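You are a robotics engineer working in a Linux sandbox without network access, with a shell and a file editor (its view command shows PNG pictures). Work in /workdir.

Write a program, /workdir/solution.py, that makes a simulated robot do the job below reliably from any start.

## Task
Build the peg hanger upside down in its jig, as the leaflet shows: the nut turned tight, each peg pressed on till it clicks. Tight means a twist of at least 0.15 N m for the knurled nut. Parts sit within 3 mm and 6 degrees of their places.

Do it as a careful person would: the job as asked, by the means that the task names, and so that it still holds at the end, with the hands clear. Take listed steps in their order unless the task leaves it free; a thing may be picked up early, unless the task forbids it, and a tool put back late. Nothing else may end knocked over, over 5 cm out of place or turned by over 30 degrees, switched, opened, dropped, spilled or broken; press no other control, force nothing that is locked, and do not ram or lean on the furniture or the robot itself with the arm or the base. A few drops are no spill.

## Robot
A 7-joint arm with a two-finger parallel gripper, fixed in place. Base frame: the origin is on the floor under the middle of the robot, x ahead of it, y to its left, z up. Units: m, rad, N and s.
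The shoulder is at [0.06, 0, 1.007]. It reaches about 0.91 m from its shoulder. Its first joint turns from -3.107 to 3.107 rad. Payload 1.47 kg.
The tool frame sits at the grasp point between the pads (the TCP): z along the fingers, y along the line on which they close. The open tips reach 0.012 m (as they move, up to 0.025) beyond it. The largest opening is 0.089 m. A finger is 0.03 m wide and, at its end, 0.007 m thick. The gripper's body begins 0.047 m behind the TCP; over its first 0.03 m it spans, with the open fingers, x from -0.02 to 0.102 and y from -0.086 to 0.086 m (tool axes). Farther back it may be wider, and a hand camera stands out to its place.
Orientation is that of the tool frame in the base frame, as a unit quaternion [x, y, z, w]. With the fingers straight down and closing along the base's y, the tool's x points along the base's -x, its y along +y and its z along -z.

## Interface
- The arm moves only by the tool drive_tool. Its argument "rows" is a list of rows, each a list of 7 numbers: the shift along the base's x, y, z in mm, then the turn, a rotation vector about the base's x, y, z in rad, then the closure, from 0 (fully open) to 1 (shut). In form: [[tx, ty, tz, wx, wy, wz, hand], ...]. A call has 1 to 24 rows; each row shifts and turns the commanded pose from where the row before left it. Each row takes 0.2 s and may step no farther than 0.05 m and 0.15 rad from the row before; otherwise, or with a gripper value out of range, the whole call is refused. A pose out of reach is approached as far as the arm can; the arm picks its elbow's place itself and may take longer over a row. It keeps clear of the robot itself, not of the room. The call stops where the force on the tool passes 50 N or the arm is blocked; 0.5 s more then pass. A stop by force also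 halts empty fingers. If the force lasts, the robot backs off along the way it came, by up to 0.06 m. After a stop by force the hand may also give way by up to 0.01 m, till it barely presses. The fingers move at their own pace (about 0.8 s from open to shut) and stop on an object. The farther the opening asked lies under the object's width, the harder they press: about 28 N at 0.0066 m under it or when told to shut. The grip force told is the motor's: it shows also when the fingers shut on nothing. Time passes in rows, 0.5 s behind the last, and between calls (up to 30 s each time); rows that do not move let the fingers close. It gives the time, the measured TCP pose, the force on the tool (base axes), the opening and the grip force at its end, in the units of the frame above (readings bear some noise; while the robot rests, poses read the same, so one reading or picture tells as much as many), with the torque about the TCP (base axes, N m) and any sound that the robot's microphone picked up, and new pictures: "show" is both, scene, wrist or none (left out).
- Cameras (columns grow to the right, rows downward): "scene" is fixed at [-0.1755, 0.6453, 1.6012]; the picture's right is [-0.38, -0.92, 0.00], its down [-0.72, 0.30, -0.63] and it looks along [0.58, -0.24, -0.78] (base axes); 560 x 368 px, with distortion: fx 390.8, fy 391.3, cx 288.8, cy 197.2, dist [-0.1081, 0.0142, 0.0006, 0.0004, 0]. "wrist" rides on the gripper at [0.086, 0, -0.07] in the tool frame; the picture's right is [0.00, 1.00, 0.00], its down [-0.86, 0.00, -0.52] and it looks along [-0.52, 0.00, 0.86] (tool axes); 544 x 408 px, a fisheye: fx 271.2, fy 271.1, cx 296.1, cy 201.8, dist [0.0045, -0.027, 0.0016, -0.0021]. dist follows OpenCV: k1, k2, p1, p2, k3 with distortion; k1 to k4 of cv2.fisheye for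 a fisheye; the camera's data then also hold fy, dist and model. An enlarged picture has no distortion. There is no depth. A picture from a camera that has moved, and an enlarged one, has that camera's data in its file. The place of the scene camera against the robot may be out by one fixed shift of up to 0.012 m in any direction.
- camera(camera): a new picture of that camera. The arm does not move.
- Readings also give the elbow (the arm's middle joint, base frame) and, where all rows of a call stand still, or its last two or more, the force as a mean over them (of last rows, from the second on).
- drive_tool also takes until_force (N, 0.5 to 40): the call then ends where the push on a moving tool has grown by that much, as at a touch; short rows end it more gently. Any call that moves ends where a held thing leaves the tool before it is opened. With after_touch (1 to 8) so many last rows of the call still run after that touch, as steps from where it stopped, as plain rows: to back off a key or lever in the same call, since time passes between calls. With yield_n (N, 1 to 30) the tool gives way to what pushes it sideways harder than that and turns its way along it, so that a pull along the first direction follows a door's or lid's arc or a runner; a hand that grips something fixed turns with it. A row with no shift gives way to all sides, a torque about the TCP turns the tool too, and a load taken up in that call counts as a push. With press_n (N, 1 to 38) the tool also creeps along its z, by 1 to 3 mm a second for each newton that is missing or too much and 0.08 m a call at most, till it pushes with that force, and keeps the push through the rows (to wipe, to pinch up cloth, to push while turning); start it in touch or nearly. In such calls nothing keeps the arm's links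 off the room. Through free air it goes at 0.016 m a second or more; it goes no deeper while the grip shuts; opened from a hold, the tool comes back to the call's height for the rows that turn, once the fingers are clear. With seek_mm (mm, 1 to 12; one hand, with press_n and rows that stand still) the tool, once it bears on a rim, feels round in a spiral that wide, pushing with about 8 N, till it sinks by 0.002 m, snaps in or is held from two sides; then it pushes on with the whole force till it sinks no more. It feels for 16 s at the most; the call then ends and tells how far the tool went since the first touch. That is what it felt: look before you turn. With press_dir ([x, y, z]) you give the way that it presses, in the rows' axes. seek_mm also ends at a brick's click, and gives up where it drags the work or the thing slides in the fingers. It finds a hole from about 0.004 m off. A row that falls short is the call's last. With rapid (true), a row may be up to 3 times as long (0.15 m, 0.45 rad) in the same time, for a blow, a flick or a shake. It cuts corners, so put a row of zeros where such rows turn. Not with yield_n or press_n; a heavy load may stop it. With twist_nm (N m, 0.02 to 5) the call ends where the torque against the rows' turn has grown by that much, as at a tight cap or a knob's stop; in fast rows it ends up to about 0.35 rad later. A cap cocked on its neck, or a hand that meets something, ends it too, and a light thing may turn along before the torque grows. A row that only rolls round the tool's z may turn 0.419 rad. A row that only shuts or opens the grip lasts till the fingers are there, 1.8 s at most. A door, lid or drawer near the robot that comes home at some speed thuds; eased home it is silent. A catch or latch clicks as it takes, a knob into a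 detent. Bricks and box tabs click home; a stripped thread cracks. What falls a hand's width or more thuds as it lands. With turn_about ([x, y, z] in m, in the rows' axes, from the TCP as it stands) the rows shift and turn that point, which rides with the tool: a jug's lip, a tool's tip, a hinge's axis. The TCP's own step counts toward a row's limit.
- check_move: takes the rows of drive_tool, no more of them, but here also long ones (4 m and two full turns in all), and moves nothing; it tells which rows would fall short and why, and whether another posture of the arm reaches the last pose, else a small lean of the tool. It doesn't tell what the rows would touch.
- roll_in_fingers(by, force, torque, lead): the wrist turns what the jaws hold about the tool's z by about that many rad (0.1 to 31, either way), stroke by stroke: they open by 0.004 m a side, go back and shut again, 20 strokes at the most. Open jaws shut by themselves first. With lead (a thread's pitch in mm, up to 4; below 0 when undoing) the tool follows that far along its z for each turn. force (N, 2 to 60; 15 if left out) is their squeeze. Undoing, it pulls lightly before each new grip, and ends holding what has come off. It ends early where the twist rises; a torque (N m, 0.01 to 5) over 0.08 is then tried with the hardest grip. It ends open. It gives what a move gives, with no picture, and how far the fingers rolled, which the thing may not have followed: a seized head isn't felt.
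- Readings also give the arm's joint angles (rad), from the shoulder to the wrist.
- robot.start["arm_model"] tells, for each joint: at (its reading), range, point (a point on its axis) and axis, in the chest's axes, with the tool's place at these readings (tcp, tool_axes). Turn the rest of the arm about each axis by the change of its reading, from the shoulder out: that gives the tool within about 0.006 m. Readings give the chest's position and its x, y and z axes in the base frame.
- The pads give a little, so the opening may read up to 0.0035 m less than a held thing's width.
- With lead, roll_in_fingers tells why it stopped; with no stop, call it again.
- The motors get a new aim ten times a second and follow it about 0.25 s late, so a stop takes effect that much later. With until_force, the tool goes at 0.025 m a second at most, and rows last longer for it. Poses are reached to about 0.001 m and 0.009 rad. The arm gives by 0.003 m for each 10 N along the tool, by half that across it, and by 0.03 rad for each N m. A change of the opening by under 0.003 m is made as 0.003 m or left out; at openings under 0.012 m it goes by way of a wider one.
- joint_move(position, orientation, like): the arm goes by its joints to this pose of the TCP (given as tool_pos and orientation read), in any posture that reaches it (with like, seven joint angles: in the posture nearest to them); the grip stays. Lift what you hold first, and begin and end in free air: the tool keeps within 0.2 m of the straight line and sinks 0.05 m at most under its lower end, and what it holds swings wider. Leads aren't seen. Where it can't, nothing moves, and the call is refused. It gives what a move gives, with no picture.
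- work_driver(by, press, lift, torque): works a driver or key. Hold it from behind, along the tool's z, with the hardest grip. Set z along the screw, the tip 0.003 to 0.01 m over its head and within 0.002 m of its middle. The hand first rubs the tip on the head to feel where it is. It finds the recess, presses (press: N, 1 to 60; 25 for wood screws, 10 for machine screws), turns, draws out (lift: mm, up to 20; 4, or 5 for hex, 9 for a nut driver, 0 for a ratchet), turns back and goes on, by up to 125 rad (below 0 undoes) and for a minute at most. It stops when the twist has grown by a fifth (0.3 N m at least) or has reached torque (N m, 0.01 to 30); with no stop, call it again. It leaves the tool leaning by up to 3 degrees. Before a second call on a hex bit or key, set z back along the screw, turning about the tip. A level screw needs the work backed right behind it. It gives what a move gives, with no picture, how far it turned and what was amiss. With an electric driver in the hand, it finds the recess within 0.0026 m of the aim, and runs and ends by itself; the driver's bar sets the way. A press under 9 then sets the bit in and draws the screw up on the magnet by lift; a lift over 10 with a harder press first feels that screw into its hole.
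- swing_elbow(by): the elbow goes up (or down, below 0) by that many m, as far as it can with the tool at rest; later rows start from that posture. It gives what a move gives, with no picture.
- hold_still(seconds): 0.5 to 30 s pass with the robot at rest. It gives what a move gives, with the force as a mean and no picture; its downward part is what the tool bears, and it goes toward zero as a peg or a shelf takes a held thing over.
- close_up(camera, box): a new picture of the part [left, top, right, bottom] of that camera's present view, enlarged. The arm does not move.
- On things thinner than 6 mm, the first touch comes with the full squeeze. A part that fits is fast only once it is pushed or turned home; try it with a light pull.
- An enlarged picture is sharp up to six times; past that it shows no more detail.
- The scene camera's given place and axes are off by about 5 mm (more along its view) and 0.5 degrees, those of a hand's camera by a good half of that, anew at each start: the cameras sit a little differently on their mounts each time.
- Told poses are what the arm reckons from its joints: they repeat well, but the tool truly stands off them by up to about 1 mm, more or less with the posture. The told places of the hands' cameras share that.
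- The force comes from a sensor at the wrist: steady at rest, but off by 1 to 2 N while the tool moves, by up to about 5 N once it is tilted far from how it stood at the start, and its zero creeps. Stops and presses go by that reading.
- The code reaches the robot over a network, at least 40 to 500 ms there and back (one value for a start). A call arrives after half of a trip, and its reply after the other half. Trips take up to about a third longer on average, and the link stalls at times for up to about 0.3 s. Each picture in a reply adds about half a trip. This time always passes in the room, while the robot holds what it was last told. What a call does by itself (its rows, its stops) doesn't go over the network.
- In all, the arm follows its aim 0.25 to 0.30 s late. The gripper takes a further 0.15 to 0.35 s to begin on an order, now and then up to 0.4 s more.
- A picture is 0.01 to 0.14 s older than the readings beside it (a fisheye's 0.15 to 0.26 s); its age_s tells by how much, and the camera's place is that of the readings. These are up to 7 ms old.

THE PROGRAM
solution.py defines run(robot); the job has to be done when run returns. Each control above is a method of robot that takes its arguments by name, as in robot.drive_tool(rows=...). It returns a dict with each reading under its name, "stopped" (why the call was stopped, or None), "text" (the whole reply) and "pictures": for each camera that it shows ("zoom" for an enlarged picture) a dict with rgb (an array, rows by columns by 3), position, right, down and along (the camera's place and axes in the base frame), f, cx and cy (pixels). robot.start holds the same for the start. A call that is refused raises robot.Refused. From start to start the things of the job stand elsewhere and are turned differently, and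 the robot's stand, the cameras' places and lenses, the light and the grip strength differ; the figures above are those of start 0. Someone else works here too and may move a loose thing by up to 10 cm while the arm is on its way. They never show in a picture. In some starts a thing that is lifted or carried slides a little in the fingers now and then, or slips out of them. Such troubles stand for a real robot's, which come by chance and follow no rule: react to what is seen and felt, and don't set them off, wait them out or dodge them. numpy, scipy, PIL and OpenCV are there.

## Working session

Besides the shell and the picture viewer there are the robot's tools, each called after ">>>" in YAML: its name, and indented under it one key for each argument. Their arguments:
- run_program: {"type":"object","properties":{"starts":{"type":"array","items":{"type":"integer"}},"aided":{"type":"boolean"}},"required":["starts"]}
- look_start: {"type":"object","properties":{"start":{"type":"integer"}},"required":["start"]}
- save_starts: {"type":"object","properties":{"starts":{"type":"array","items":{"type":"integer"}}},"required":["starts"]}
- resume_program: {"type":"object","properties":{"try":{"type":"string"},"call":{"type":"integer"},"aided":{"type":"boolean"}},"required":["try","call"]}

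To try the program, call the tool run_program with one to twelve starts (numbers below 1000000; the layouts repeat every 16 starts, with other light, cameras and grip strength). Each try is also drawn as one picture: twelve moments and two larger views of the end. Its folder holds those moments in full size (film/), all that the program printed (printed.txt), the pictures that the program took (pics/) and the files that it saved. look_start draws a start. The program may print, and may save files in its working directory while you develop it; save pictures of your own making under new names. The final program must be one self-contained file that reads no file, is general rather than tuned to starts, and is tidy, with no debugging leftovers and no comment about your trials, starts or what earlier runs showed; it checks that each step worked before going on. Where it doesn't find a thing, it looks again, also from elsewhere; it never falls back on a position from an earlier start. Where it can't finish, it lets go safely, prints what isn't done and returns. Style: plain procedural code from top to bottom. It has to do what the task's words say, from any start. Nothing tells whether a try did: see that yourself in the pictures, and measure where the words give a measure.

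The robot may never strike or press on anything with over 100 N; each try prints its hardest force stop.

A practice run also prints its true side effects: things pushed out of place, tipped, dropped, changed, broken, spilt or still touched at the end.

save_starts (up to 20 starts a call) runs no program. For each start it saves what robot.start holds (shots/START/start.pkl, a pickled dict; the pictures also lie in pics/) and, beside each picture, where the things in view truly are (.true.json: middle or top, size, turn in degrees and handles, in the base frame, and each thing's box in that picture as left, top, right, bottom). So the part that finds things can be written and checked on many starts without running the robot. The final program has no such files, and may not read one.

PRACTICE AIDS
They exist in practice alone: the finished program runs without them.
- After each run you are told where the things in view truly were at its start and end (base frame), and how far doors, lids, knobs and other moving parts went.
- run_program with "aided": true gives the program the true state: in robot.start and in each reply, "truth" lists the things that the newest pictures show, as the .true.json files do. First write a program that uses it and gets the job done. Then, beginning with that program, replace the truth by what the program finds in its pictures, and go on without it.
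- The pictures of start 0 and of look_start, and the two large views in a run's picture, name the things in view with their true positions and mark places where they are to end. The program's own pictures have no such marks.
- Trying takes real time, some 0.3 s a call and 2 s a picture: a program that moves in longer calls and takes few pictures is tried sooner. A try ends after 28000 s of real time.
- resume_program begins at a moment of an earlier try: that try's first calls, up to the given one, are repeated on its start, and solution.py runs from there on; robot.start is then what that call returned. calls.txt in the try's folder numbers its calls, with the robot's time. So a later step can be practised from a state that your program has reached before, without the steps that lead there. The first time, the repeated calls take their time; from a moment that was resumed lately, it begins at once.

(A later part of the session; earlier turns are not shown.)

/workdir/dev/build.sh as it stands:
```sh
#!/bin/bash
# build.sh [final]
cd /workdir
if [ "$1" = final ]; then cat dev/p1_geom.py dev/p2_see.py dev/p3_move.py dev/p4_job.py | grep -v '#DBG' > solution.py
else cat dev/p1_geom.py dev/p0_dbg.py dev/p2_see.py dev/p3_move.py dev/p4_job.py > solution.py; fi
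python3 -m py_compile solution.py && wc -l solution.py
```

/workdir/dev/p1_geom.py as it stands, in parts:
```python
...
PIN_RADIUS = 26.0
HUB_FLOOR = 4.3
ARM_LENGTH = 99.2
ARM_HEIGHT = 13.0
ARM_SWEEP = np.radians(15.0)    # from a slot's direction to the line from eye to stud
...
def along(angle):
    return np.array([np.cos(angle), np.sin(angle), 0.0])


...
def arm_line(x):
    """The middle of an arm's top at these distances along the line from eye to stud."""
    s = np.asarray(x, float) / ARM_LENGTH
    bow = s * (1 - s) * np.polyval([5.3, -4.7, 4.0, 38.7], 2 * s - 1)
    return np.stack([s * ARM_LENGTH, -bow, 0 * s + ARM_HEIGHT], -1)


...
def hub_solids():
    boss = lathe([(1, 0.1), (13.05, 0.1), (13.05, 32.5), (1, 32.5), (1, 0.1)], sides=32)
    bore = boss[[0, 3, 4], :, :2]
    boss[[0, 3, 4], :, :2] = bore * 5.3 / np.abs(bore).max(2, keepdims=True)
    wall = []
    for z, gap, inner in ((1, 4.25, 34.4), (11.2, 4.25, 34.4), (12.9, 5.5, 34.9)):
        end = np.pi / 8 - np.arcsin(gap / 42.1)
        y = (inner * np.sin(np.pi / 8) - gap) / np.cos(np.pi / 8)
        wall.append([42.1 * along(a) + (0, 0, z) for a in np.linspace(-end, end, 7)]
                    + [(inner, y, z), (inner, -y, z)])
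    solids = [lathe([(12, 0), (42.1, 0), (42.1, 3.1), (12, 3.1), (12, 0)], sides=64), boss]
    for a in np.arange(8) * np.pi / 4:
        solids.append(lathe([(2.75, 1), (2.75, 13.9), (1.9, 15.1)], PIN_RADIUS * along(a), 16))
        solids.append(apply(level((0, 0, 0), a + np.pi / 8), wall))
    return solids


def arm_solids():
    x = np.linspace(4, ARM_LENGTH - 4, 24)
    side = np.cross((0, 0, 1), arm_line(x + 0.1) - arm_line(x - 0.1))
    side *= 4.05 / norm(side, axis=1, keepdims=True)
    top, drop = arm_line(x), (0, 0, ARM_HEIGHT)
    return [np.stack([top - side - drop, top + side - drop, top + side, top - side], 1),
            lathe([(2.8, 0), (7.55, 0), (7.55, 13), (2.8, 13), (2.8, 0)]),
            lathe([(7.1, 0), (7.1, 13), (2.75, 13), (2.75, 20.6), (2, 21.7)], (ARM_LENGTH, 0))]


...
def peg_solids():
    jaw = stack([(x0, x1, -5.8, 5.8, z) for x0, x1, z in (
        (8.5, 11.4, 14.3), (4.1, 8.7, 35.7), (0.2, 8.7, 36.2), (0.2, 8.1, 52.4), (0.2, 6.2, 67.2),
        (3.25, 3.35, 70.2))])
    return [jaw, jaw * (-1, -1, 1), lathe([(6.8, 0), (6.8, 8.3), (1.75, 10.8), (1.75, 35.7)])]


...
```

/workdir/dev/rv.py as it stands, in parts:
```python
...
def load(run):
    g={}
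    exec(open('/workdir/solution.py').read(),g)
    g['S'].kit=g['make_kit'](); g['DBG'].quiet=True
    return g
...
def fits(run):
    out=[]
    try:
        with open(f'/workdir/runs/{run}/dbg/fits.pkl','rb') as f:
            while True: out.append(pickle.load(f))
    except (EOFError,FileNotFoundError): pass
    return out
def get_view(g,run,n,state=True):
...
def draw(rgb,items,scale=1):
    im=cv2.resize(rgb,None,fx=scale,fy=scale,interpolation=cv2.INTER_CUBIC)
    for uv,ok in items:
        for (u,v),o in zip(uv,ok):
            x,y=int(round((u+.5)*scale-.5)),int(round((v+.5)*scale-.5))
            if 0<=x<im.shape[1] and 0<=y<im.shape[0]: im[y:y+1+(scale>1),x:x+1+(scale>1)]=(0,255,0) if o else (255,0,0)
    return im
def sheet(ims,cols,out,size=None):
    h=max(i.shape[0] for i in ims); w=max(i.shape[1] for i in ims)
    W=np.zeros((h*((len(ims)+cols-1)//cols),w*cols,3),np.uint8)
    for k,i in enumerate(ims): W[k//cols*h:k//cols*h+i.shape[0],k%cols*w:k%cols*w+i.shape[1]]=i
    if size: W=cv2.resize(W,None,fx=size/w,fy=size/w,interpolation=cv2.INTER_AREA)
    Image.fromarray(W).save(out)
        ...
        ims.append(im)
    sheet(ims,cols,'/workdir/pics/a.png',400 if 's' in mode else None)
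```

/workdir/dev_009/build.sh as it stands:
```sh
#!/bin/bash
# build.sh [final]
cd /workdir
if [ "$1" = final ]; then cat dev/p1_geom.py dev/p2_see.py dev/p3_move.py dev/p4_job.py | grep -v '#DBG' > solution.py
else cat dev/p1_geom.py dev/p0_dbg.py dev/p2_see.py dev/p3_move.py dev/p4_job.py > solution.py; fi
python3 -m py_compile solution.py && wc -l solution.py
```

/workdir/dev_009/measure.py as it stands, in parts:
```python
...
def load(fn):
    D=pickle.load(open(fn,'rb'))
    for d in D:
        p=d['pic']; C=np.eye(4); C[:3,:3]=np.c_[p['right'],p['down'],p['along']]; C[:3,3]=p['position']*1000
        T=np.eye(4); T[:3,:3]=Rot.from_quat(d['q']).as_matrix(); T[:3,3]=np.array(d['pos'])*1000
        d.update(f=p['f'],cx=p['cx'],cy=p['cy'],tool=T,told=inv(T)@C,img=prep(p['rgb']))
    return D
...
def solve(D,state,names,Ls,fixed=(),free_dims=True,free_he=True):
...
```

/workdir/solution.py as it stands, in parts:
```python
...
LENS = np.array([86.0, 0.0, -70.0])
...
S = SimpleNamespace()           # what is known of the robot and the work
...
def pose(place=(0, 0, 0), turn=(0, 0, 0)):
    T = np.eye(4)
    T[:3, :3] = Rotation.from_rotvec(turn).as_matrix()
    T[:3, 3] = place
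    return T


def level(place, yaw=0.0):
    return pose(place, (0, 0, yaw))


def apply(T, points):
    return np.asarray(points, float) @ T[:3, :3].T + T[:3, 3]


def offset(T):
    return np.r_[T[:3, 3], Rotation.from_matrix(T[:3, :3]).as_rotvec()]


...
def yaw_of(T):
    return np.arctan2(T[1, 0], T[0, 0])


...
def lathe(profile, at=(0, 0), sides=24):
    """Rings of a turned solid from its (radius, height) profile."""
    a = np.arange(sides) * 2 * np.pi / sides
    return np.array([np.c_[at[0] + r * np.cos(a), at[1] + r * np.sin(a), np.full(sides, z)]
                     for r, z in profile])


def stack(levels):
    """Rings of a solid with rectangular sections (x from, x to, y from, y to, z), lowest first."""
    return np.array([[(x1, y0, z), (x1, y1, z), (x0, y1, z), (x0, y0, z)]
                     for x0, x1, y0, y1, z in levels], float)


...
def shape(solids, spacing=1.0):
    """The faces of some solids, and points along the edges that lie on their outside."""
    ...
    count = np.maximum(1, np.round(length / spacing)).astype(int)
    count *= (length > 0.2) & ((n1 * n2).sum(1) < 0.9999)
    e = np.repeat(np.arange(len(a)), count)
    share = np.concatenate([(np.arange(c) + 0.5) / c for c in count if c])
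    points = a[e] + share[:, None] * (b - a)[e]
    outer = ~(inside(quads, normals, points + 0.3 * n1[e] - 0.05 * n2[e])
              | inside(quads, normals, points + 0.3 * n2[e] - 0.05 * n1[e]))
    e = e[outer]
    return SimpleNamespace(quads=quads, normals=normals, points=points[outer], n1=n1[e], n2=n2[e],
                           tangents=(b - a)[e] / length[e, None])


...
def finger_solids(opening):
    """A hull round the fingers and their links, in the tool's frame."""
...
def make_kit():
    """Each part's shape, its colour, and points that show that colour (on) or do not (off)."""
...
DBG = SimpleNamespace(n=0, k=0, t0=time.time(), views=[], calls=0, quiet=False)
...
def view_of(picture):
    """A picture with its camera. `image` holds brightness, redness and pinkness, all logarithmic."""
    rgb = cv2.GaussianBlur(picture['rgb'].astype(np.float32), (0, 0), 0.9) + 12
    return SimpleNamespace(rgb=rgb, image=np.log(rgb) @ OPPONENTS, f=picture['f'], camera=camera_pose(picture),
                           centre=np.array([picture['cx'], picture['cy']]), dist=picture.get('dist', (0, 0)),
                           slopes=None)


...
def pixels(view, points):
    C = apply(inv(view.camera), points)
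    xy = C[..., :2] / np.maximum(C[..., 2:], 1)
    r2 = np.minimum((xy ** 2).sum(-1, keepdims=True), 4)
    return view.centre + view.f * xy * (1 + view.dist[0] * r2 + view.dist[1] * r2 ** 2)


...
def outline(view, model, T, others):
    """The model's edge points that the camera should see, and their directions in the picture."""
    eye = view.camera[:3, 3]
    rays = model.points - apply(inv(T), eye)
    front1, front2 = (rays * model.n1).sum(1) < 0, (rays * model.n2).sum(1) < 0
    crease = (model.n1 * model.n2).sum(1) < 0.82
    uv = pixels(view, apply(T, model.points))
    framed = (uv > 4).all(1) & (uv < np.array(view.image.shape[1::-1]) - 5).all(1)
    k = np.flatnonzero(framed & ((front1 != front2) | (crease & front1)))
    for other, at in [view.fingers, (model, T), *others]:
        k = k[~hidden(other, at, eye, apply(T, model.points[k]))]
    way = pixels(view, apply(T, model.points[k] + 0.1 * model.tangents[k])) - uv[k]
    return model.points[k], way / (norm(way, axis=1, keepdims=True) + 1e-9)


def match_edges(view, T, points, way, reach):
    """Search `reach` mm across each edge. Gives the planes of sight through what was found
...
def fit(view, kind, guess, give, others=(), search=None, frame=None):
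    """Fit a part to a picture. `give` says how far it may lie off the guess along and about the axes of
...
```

```bash
cd /workdir && python3 - <<'E'
import pickle,numpy as np
D=pickle.load(open('runs/006_start5/data.pkl','rb'))
for i,d in enumerate(D): print(i,{k:(np.round(v,3).tolist() if k in('pos',) else v) for k,v in d.items() if k not in('pic','q','joints')}, round(d['pic']['f']))
E
cat dev/state.json | head -c 1500; sed -n 1,200p dev/measure.py | grep -n 'peg' | head -20
```

```text
0 {'name': 'stem', 'P': [0.46, 0.025, 0.835], 'pos': [0.46, 0.025, 0.9]} 1034
1 {'name': 'stem', 'P': [0.46, 0.025, 0.835], 'pos': [0.461, 0.025, 0.9]} 1042
2 {'name': 'stem', 'P': [0.46, 0.025, 0.835], 'pos': [0.459, 0.026, 0.9]} 1036
3 {'name': 'stem', 'P': [0.46, 0.025, 0.835], 'pos': [0.461, 0.025, 0.901]} 1035
4 {'name': 'stem', 'P': [0.46, 0.025, 0.835], 'pos': [0.503, 0.067, 0.899]} 744
5 {'name': 'stem', 'P': [0.46, 0.025, 0.835], 'pos': [0.418, 0.068, 0.901]} 760
6 {'name': 'stem', 'P': [0.46, 0.025, 0.835], 'pos': [0.418, -0.017, 0.9]} 749
7 {'name': 'stem', 'P': [0.46, 0.025, 0.835], 'pos': [0.502, -0.018, 0.9]} 749
8 {'name': 'jig', 'P': [0.46, 0.025, 0.82], 'pos': [0.459, 0.025, 1.019]} 291
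9 {'name': 'jig', 'P': [0.46, 0.025, 0.82], 'pos': [0.461, 0.025, 1.02]} 292
10 {'name': 'jig', 'P': [0.46, 0.025, 0.82], 'pos': [0.461, 0.025, 1.02]} 291
11 {'name': 'jig', 'P': [0.46, 0.025, 0.82], 'pos': [0.459, 0.025, 1.02]} 292
12 {'name': 'hub', 'P': [0.562, -0.197, 0.777], 'pos': [0.562, -0.197, 0.85]} 849
13 {'name': 'hub', 'P': [0.562, -0.197, 0.777], 'pos': [0.562, -0.197, 0.85]} 855
14 {'name': 'hub', 'P': [0.562, -0.197, 0.777], 'pos': [0.562, -0.197, 0.851]} 854
15 {'name': 'hub', 'P': [0.562, -0.197, 0.777], 'pos': [0.562, -0.197, 0.849]} 844
16 {'name': 'hub', 'P': [0.562, -0.197, 0.777], 'pos': [0.56, -0.247, 0.89]} 838
17 {'name': 'hub', 'P': [0.562, -0.197, 0.777], 'pos': [0.512, -0.198, 0.89]} 835
18 {'name': 'hub', 'P': [0.562, -0.197, 0.777], 'pos': [0.562, -0.147, 0.89]} 823
19 {'name': 'disc', 'P': [0.562, -0.295, 0.77], 'pos': [0.562, -0.295, 0.85]} 883
20 {'name': 'disc', 'P': [0.562, -0.295, 0.77], 'pos': [0.562, -0.295, 0.851]} 881
21 {'name': 'disc', 'P': [0.562, -0.295, 0.77], 'pos': [0.561, -0.295, 0.849]} 876
22 {'name': 'disc', 'P': [0.562, -0.295, 0.77], 'pos': [0.563, -0.295, 0.85]} 882
23 {'name': 'nut', 'P': [0.478, -0.247, 0.77], 'pos': [0.478, -0.247, 0.87]} 2029
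24 {'name': 'nut', 'P': [0.478, -0.247, 0.77], 'pos': [0.478, -0.247, 0.87]} 2029
25 {'name': 'nut', 'P': [0.478, -0.247, 0.77], 'pos': [0.478, -0.247, 0.87]} 2029
26 {'name': 'nut', 'P': [0.478, -0.247, 0.77], 'pos': [0.478, -0.247, 0.87]} 2029
27 {'name': 'peg', 'P': [0.412, -0.165, 0.796], 'pos': [0.412, -0.165, 0.87]} 1099
28 {'name': 'peg', 'P': [0.412, -0.165, 0.796], 'pos': [0.412, -0.165, 0.869]} 1090
29 {'name': 'peg', 'P': [0.412, -0.165, 0.796], 'pos': [0.412, -0.165, 0.87]} 1091
30 {'name': 'peg', 'P': [0.412, -0.165, 0.796], 'pos': [0.412, -0.165, 0.871]} 1099
31 {'name': 'peg', 'P': [0.412, -0.165, 0.796], 'pos': [0.412, -0.165, 0.88]} 911
32 {'name': 'arm', 'P': [0.414, 0.286, 0.772], 'pos': [0.414, 0.286, 0.859]} 739
33 {'name': 'arm', 'P': [0.414, 0.286, 0.772], 'pos': [0.413, 0.286, 0.861]} 745
34 {'name': 'arm', 'P': [0.414, 0.286, 0.772], 'pos': [0.415, 0.286, 0.86]} 746
35 {'name': 'arm', 'P': [0.414, 0.286, 0.772], 'pos': [0.414, 0.286, 0.86]} 744
36 {'name': 'arm', 'P': [0.414, 0.286, 0.772], 'pos': [0.414, 0.336, 0.86]} 566
37 {'name': 'arm', 'P': [0.414, 0.286, 0.772], 'pos': [0.363, 0.285, 0.86]} 569
38 {'name': 'arm', 'P': [0.414, 0.286, 0.772], 'pos': [0.415, 0.236, 0.86]} 568
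{"he": [-2.556612643769224, 1.0282624812512486, 4.798764462123405, 0.27132961792879623, -0.5912568716684725, 0.41640530716454294], "stem": {"fr": 20.12760208208708, "ft": 1, "sq": 5.031428516958683, "sh": 20.07521570472158, "sc": 1.545638869205223, "sc2": 1.5058692579219994, "tr": 4.037358242870667, "th": 44.771150080336845, "tc": 2.4482925845949044, "tt": 3.010532705991251}, "stem_p": [459.89234468973353, 25.213230073164606, 819.164293303945, 0.13268666173997062], "hub": {"R": 42.11808833565394, "pt": 3.223074997364778, "br": 13.10446742520281, "bh": 32.54898717017823, "sq": 5.25448649605635, "pr": 2.7688391803655317, "ph": 15.146066125062088, "pc": 1.2302183471712564, "ptr": 1.922784631486866, "pR": 26.069957401256953, "gap": 4.250260822033528, "gap2": 5.542116053829551, "wi": 34.429682770784524, "wi2": 34.86834930051303, "wh": 12.88631702592425, "wc": 1.6882197138797577}, "hub_p": [561.8786031997452, -196.72776572628652, 760.8794123824673, 0.05428067877656742], "disc": {"R": 41.984112842387965, "t": 0.6660938328903164, "ro": 17.55332875991602, "ri": 13.252035570687399, "H": 15.126647813003297}, "disc_p": [562.104818955649, -294.9080459150479, 762.7161671289415, 0], "nut": {"R": 16.519729926197126, "R2": 15.75996563208283, "fh": 12.602642526660018, "H": 15.57844092379467, "c": 2.5201043022907084, "rb": 15.868985900813412, "rt": 14.082048847792947}, "nut_p": [477.9932193384402, -246.9740573495629, 760.7566509536284, 0.04056736021839751], "arm": {"H": 13.22158501325143, "eh":35:def peg(d):
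44: peg=(peg,dict(y=6,z0=14,x0i=9,x0=11.5,z1=36,x1i=3.5,x1=8.8,z2=53,x2=8.,z3=67,x3=6.1,z4=70,x4=3,sr=6.8,sh=9,sh2=12,nr=1.8),[412,-165,760.5,np.pi/2]))
102:    solve(D,state,list(M),[1,1,.7,.7,.7,.5,.5,.5,.4,.4],fixed=[('stem','ft'),('peg','z1')])
```

```bash
cd /workdir && cat > dev/dims.py <<'E'
"""refit a part's dimensions on many recorded views"""
import sys; sys.path.insert(0,'dev')
from rv import *
src=open('solution.py').read().replace("    return SimpleNamespace(quads=quads, normals=normals, points=points[outer],","    return SimpleNamespace(a=a,b=b,e=e,share=share[outer],quads=quads, normals=normals, points=points[outer],")
src=src.replace("    return model.points[k], way /","    S.k=k\n    return model.points[k], way /")
exec(src); S.kit=make_kit(); DBG.quiet=True; g=globals()
D=pickle.load(open('runs/006_start5/data.pkl','rb')); he=np.array(json.load(open('dev/state.json'))['he'])
M=pose(LENS+he[:3],he[3:]/100)@pose(-LENS)
def V(i):
    d=D[i]; v=view_of(d['pic']); v.raw=d['pic']['rgb']; v.tool=pose(np.array(d['pos'])*1000,Rotation.from_quat(d['q']).as_rotvec()); v.told=inv(v.tool)@v.camera; v.camera=v.tool@M@v.told; v.fingers=(shape(finger_solids(89),50),v.tool); return v
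def refit(kind,make,d,obs,its=6,out='pics/a.png',fixed=()):
    keys=[k for k in d if k not in fixed]; d0=dict(d)
    for it in range(its):
        m=shape(make(d)); vars(S.kit[kind]).update(vars(m))
        dm=[]
        for k in keys:
            m2=shape(make({**d,k:d[k]+.02}))
            dm.append(((m2.a-m.a)[m.e]*(1-m.share[:,None])+(m2.b-m.b)[m.e]*m.share[:,None])/.02)
        dm=np.array(dm); H=np.eye(len(keys))/.7**2; gr=np.array([d0[k]-d[k] for k in keys])/.7**2; ims=[]; sh=[]
        for v,G,give,others in obs:
            fr=G@pose(S.kit[kind].middle)
            T,s=fit(v,kind,G,give,others); sh.append(s)
            pts,way=outline(v,m,T,others); k=S.k
            planes,gaps,clear=match_edges(v,T,pts,way,.8 if it<3 else .5)
            w=clear/(1+(gaps/.2)**2)*640/len(pts)
            n=planes@(inv(v.camera)@fr)[:3,:3]; n2=planes@(inv(v.camera)@T)[:3,:3]
            J=np.c_[n,np.cross(apply(inv(fr)@T,pts),n)]; K=(dm[:,k]*n2).sum(2).T
            St=np.diag(1/np.square(give)); A=J.T*w@J+St; B=J.T*w@K; gp=J.T@(w*gaps)-St@offset(inv(fr)@T@inv(G)@fr)
            H+=K.T*w@K-B.T@np.linalg.solve(A,B); gr+=K.T@(w*gaps)-B.T@np.linalg.solve(A,gp)
            ims.append(draw(v.raw,[(pixels(v,apply(T,pts)),(clear>.3)&(abs(gaps)<.25))]))
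        st=np.linalg.solve(H,gr)
        for k,x in zip(keys,st): d[k]+=x
        print(it,round(np.mean(sh),3),{k:round(float(x),2) for k,x in d.items()})
    return ims
E
cat > dev/t_s.py <<'E'
exec(open('dev/dims.py').read())
def make(d):
    jaw = stack([(x0, x1, -d['y'], d['y'], z) for x0, x1, z in ((d['x0i'],d['x0'],d['z0']),(d['x1i'],d['x1'],35.7),(0.2,d['x1'],36.2),(0.2,d['x2'],d['z2']),(0.2,d['x3'],d['z3']),(d['x4']-.05,d['x4']+.05,d['z4']))])
    return [jaw, jaw * (-1, -1, 1), lathe([(d['sr'], 0), (d['sr'], d['sh']), (1.75, d['sh2']), (1.75, 35.7)])]
d=dict(y=6,x0i=8.5,x0=11.4,z0=14.3,x1i=4.1,x1=8.7,x2=8.1,z2=52.4,x3=6.2,z3=67.2,x4=3.3,z4=70.2,sr=7,sh=8.3,sh2=10.8)
obs=[(V(i),level((412,-165,761),np.pi/2),(.7,.7,.4,.005,.005,.01),()) for i in range(27,32)]
for run in ('009_start5','009_start0','009_start6'):
    F=fits(run)
    for n in sorted({f['n'] for f in F}):
        fs=[f for f in F if f['n']==n]
        if len(fs)==3 and fs[0]['kind']=='peg' and fs[2]['kind']=='arm' and n<53: obs.append((get_view(g,run,n),fs[0]['guess'],(.7,.7,.5,.007,.007,.02),()))
        if len(fs)==1 and fs[0]['kind']=='peg' and fs[0]['share']>.95 and n<53 and abs(fs[0]['T'][2,3]-761)<4: obs.append((get_view(g,run,n),level((*fs[0]['T'][:2,3],761),yaw_of(fs[0]['T'])),(1,1,.5,.005,.005,.03),()))
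print(len(obs))
ims=refit('peg',make,d,obs)
sheet([i[100:500,72:472] for i in ims[:8]],4,'pics/a.png')
E
python3 dev/t_s.py
```

```text
29
0 0.945 {'y': 5.96, 'x0i': 8.53, 'x0': 11.38, 'z0': 14.19, 'x1i': 4.06, 'x1': 8.71, 'x2': 8.09, 'z2': 52.4, 'x3': 6.21, 'z3': 67.04, 'x4': 3.31, 'z4': 70.17, 'sr': 6.89, 'sh': 8.38, 'sh2': 10.74}
1 0.939 {'y': 5.96, 'x0i': 8.55, 'x0': 11.37, 'z0': 14.16, 'x1i': 4.06, 'x1': 8.72, 'x2': 8.08, 'z2': 52.41, 'x3': 6.21, 'z3': 67.0, 'x4': 3.31, 'z4': 70.18, 'sr': 6.86, 'sh': 8.35, 'sh2': 10.72}
2 0.937 {'y': 5.96, 'x0i': 8.55, 'x0': 11.38, 'z0': 14.17, 'x1i': 4.06, 'x1': 8.71, 'x2': 8.1, 'z2': 52.46, 'x3': 6.08, 'z3': 67.13, 'x4': 3.31, 'z4': 70.18, 'sr': 6.85, 'sh': 8.33, 'sh2': 10.72}
3 0.956 {'y': 5.96, 'x0i': 8.55, 'x0': 11.38, 'z0': 14.2, 'x1i': 4.06, 'x1': 8.71, 'x2': 8.11, 'z2': 52.46, 'x3': 6.04, 'z3': 67.21, 'x4': 3.31, 'z4': 70.19, 'sr': 6.83, 'sh': 8.3, 'sh2': 10.73}
4 0.957 {'y': 5.96, 'x0i': 8.55, 'x0': 11.38, 'z0': 14.21, 'x1i': 4.06, 'x1': 8.71, 'x2': 8.11, 'z2': 52.47, 'x3': 6.01, 'z3': 67.27, 'x4': 3.31, 'z4': 70.18, 'sr': 6.83, 'sh': 8.27, 'sh2': 10.73}
5 0.957 {'y': 5.96, 'x0i': 8.55, 'x0': 11.38, 'z0': 14.22, 'x1i': 4.06, 'x1': 8.71, 'x2': 8.12, 'z2': 52.49, 'x3': 5.94, 'z3': 67.38, 'x4': 3.31, 'z4': 70.16, 'sr': 6.83, 'sh': 8.25, 'sh2': 10.73}
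```

View /workdir/pics/a.png

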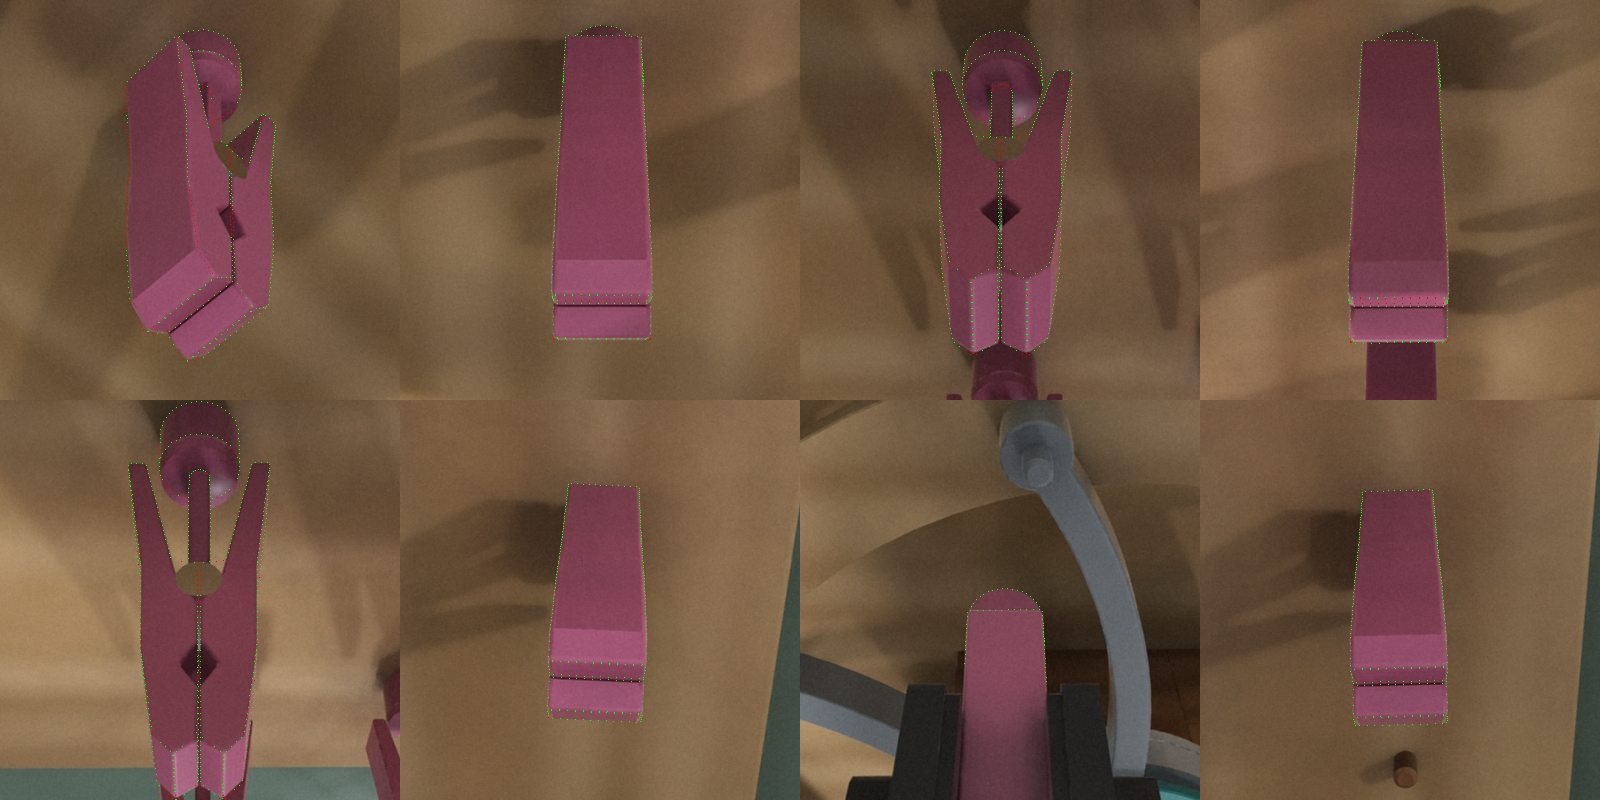

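```bash
cd /workdir && cat > dev/t_s.py <<'E'
exec(open('dev/dims.py').read())
def make(d):
    def line(x):
        s = np.asarray(x, float) / d['L']
        bow = s * (1 - s) * np.polyval([d['c3']*4, d['c2']*4, d['c1']*4, d['c0']*4], 2 * s - 1)
        return np.stack([s * d['L'], -bow, 0 * s + d['H']], -1)
    x = np.linspace(4, d['L'] - 4, 24)
    side = np.cross((0, 0, 1), line(x + 0.1) - line(x - 0.1))
    side *= d['w'] / norm(side, axis=1, keepdims=True)
    top, drop = line(x), (0, 0, d['H'])
    return [np.stack([top - side - drop, top + side - drop, top + side, top - side], 1),
            lathe([(d['hr'], 0), (d['er'], 0), (d['er'], d['H']), (d['hr'], d['H']), (d['hr'], 0)]),
            lathe([(d['tr'], 0), (d['tr'], d['H']), (d['sr'], d['H']), (d['sr'], d['sh']), (d['sr2'], d['sh2'])], (d['L'], 0))]
d=dict(L=99.2,c3=5.3/4,c2=-4.7/4,c1=1.,c0=38.7/4,H=13,w=4.05,hr=2.8,er=7.55,tr=7.1,sr=2.75,sh=20.6,sr2=2,sh2=21.7)
obs=[]
for i in range(32,39):
    v=V(i); G=level((409.7,285.5,761),np.radians(-88.2))@pose(-S.kit['arm'].middle*(1,1,0)); obs.append((v,fit(v,'arm',G,(1,1,.01,1e-4,1e-4,.02),search=(2,2,0,0,0,.03))[0],(.7,.7,.4,.005,.005,.01),()))
for run in ('009_start5','009_start0','009_start6','009_start3'):
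    F=fits(run)
    for n in sorted({f['n'] for f in F}):
        fs=[f for f in F if f['n']==n]
        if len(fs)==3 and fs[0]['kind']=='arm' and n<21: obs.append((get_view(g,run,n),fs[0]['guess'],(.7,.7,.7,.005,.005,.02),()))
        if len(fs)==1 and fs[0]['kind']=='arm' and n<19 and abs(fs[0]['T'][2,3]-761)<4: obs.append((get_view(g,run,n),level((*fs[0]['T'][:2,3],761),yaw_of(fs[0]['T'])),(1,1,.5,.005,.005,.03),()))
        if len(fs)==3 and fs[2]['kind']=='arm' and n<50 and fs[2]['share']>.9: obs.append((get_view(g,run,n),level((*fs[2]['T'][:2,3],824.3),yaw_of(fs[2]['T'])),(1,1,.7,.005,.005,.03),fs[2]['kind'] and [(S.kit['peg'],fs[1]['T'])]+[(S.kit[k],T) for k,T in S.built if k=='disc']))
print(len(obs))
ims=refit('arm',make,d,obs,4)
sheet(ims[:4]+ims[7:11],4,'pics/a.png',400)
def make(d):
    boss = lathe([(1, 0.1), (d['br'], 0.1), (d['br'], d['bh']), (1, d['bh']), (1, 0.1)], sides=32)
    bore = boss[[0, 3, 4], :, :2]
    boss[[0, 3, 4], :, :2] = bore * d['sq'] / np.abs(bore).max(2, keepdims=True)
    wall = []
    for z, gap, inner in ((1, d['gap'], d['wi']), (d['wz'], d['gap'], d['wi']), (d['wh'], d['gap2'], d['wi2'])):
        end = np.pi / 8 - np.arcsin(gap / d['R'])
        y = (inner * np.sin(np.pi / 8) - gap) / np.cos(np.pi / 8)
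        wall.append([d['R'] * along(a) + (0, 0, z) for a in np.linspace(-end, end, 7)] + [(inner, y, z), (inner, -y, z)])
    solids = [lathe([(12, 0), (d['R'], 0), (d['R'], d['f']), (12, d['f']), (12, 0)], sides=64), boss]
    for a in np.arange(8) * np.pi / 4:
        solids.append(lathe([(d['pr'], 1), (d['pr'], d['ph']), (d['pr2'], d['ph2'])], d['PR'] * along(a), 16))
        solids.append(apply(level((0, 0, 0), a + np.pi / 8), wall))
    return solids
d=dict(br=13.05,bh=32.5,sq=5.3,gap=4.25,gap2=5.5,wi=34.4,wi2=34.9,wz=11.2,wh=12.9,R=42.1,f=3.9,pr=2.75,ph=13.9,pr2=1.9,ph2=15.1,PR=26)
obs=[(V(i),level((561.9,-196.7,760.9),0),(.7,.7,.4,.005,.005,.01),()) for i in range(12,19)]
refit('hub',make,d,obs,3)
E
python3 dev/t_s.py
```

```text
35
0 0.918 {'L': 99.12, 'c3': 1.34, 'c2': -1.09, 'c1': 1.0, 'c0': 9.67, 'H': 13.37, 'w': 4.01, 'hr': 2.87, 'er': 7.51, 'tr': 7.04, 'sr': 2.77, 'sh': 20.84, 'sr2': 1.96, 'sh2': 21.99}
1 0.932 {'L': 99.11, 'c3': 1.36, 'c2': -1.08, 'c1': 0.99, 'c0': 9.68, 'H': 13.47, 'w': 3.99, 'hr': 2.89, 'er': 7.5, 'tr': 7.02, 'sr': 2.79, 'sh': 20.92, 'sr2': 1.94, 'sh2': 22.04}
2 0.934 {'L': 99.12, 'c3': 1.37, 'c2': -1.09, 'c1': 0.99, 'c0': 9.68, 'H': 13.5, 'w': 3.99, 'hr': 2.9, 'er': 7.5, 'tr': 7.02, 'sr': 2.79, 'sh': 20.93, 'sr2': 1.93, 'sh2': 22.04}
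3 0.932 {'L': 99.12, 'c3': 1.39, 'c2': -1.1, 'c1': 0.98, 'c0': 9.68, 'H': 13.5, 'w': 3.99, 'hr': 2.9, 'er': 7.5, 'tr': 7.01, 'sr': 2.79, 'sh': 20.93, 'sr2': 1.93, 'sh2': 22.04}
0 0.874 {'br': 13.06, 'bh': 32.54, 'sq': 5.31, 'gap': 4.27, 'gap2': 5.55, 'wi': 34.4, 'wi2': 34.9, 'wz': 11.27, 'wh': 12.97, 'R': 42.03, 'f': 3.5, 'pr': 2.76, 'ph': 13.97, 'pr2': 1.88, 'ph2': 15.19, 'PR': 26.02}
1 0.879 {'br': 13.07, 'bh': 32.54, 'sq': 5.31, 'gap': 4.27, 'gap2': 5.56, 'wi': 34.41, 'wi2': 34.89, 'wz': 11.27, 'wh': 12.97, 'R': 42.02, 'f': 3.44, 'pr': 2.77, 'ph': 14.0, 'pr2': 1.88, 'ph2': 15.19, 'PR': 26.03}
2 0.878 {'br': 13.07, 'bh': 32.54, 'sq': 5.32, 'gap': 4.28, 'gap2': 5.56, 'wi': 34.42, 'wi2': 34.89, 'wz': 11.27, 'wh': 12.98, 'R': 42.02, 'f': 3.43, 'pr': 2.77, 'ph': 14.0, 'pr2': 1.88, 'ph2': 15.19, 'PR': 26.04}
```

```bash
cd /workdir && python3 - <<'E'
p=open('dev/p1_geom.py').read()
p=p.replace("""    jaw = stack([(x0, x1, -5.8, 5.8, z) for x0, x1, z in (
        (8.5, 11.4, 14.3), (4.1, 8.7, 35.7), (0.2, 8.7, 36.2), (0.2, 8.1, 52.4), (0.2, 6.2, 67.2),
        (3.25, 3.35, 70.2))])
    return [jaw, jaw * (-1, -1, 1), lathe([(6.8, 0), (6.8, 8.3), (1.75, 10.8), (1.75, 35.7)])]""",
"""    jaw = stack([(x0, x1, -5.97, 5.97, z) for x0, x1, z in (
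        (8.55, 11.4, 14.2), (4.05, 8.7, 35.7), (0.2, 8.7, 36.2), (0.2, 8.1, 52.5), (0.2, 6.0, 67.3),
        (3.25, 3.35, 70.15))])
    return [jaw, jaw * (-1, -1, 1), lathe([(6.85, 0), (6.85, 8.3), (1.75, 10.7), (1.75, 35.7)])]""")
p=p.replace("ARM_LENGTH = 99.2","ARM_LENGTH = 99.1").replace("ARM_HEIGHT = 13.0","ARM_HEIGHT = 13.5").replace("HUB_FLOOR = 4.3","HUB_FLOOR = 4.1")
p=p.replace("[5.3, -4.7, 4.0, 38.7]","[5.5, -4.4, 3.9, 38.7]").replace("side *= 4.05 /","side *= 4.0 /")
p=p.replace("""            lathe([(2.8, 0), (7.55, 0), (7.55, 13), (2.8, 13), (2.8, 0)]),
            lathe([(7.1, 0), (7.1, 13), (2.75, 13), (2.75, 20.6), (2, 21.7)], (ARM_LENGTH, 0))]""",
"""            lathe([(2.9, 0), (7.5, 0), (7.5, 13.5), (2.9, 13.5), (2.9, 0)]),
            lathe([(7, 0), (7, 13.5), (2.8, 13.5), (2.8, 20.9), (1.95, 22)], (ARM_LENGTH, 0))]""")
p=p.replace("(42.1, 3.1), (12, 3.1)","(42.1, 3.45), (12, 3.45)").replace("42.1","42.0").replace("(12.9, 5.5, 34.9)","(13, 5.55, 34.9)").replace("(11.2, 4.25, 34.4)","(11.3, 4.25, 34.4)").replace("(2.75, 13.9), (1.9, 15.1)","(2.75, 14), (1.9, 15.2)")
open('dev/p1_geom.py','w').write(p)
E
dev/build.sh; cat > dev/t_s.py <<'E'
import sys; sys.path.insert(0,'dev')
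from rv import *
g=load(None); globals().update(g); ims=[]
for run in ('009_start5','009_start0','009_start6'):
    F=fits(run)
    for n in sorted({f['n'] for f in F}):
        fs=[f for f in F if f['n']==n]
        if len(fs)==3 and fs[0]['kind']=='peg' and fs[2]['kind']=='arm':
            v=get_view(g,run,n); G=fs[0]['guess']; fr=v.tool@pose((0,0,17))
            out=[]
            for give,se in (((.5,.5,.5,.01,.01,.02),None),((5,.5,5,.01,.1,.05),(8,0,8,0,.2,0))):
                T,s=fit(v,'peg',G,give,search=se,frame=fr)
                out+=[(inv(v.tool)@T)[:3,3]-(inv(v.tool)@G)[:3,3],round(s,2)]
                if se is None and s<.9:
                    pts,way=outline(v,S.kit['peg'],T,()); _,gp,cl=match_edges(v,T,pts,way,.6)
                    ims.append(draw(v.raw,[(pixels(v,apply(T,pts)),(cl>.3)&(abs(gp)<.3))],2)[500:900,350:750])
            print(run,n,(inv(v.tool)@G)[:3,3],*out)
sheet(ims,4,'pics/a.png')
E
python3 dev/t_s.py
```

```text
1062 solution.py
009_start5 43 [-0.03  0.   60.67] [ 0.45 -0.41  0.2 ] 1.0 [ 0.74 -0.44 -0.38] 1.0
009_start5 46 [-0.02 -0.   60.44] [-0.4  -0.36 -0.23] 0.73 [ 0.66 -0.27  4.17] 0.97
009_start5 49 [ 0.07  0.   61.08] [-0.32 -0.98 -0.1 ] 0.64 [ 0.29 -0.9   4.14] 1.0
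009_start5 52 [ 0.68 -0.   60.85] [1.5  0.27 0.98] 1.0 [0.23 0.3  3.14] 1.0
009_start5 55 [-0.06  0.   60.85] [ 0.72 -0.21 -0.06] 1.0 [ 1.82 -0.27 -1.94] 0.98
009_start5 58 [-0.1   0.   60.58] [ 0.72 -0.24  0.28] 0.96 [ 0.71 -0.25  0.32] 0.98
009_start5 61 [-0.63 -0.   61.2 ] [0.72 0.04 0.22] 0.96 [ 1.04  0.03 -0.32] 0.96
009_start5 64 [-0.39  0.   61.23] [0.52 0.08 0.15] 0.99 [ 1.06  0.05 -0.85] 1.0
009_start0 43 [-0.39  0.   60.85] [0.65 0.39 0.32] 1.0 [ 1.2   0.41 -0.76] 1.0
009_start0 46 [-0.64  0.   60.97] [ 0.41  0.27 -0.16] 0.99 [ 1.14  0.29 -1.3 ] 0.98
009_start0 49 [-0.25 -0.   60.16] [ 0.33 -0.28  0.29] 0.99 [-0.15 -0.29  1.12] 0.99
009_start0 52 [-0.01  0.   60.75] [ 0.5  -0.14  0.14] 0.97 [ 0.59 -0.14  0.04] 0.99
009_start0 55 [-0.24 -0.   60.62] [0.52 0.14 0.08] 0.99 [ 1.81  0.2  -2.22] 0.99
009_start0 58 [-0.15  0.   60.84] [ 0.01 -0.23 -0.12] 0.97 [ 0.3  -0.22 -0.57] 0.98
009_start0 61 [-0.6   0.   61.22] [ 0.55 -0.24  0.23] 0.98 [ 0.68 -0.23 -0.01] 0.98
009_start6 43 [ 0.12  0.   60.37] [ 0.55 -0.46  0.25] 1.0 [ 0.81 -0.45 -0.33] 1.0
009_start6 46 [ 0.59  0.   60.59] [ 0.3  -0.65 -0.09] 0.98 [ 0.59 -0.65 -0.49] 0.99
009_start6 50 [-0.21  0.   60.46] [0.76 0.22 0.75] 1.0 [-0.69  0.17  3.28] 1.0
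009_start6 53 [-0.55  0.   60.2 ] [ 0.69 -0.17  0.37] 0.98 [ 0.3  -0.18  1.13] 0.98
009_start6 56 [-0.6  0.  60.3] [-0.1  -0.14 -0.12] 0.96 [-0.   -0.14 -0.39] 0.96
009_start6 59 [ 0.3  -0.   60.93] [0.62 0.25 0.13] 0.97 [0.71 0.25 0.07] 0.97
009_start6 62 [ 0.16  0.   60.6 ] [ 0.29  0.27 -0.03] 0.98 [ 0.61  0.26 -0.58] 0.98
009_start6 67 [-1.3   0.   60.23] [ 0.91 -0.03  0.59] 1.0 [ 0.38 -0.02  1.49] 1.0
```

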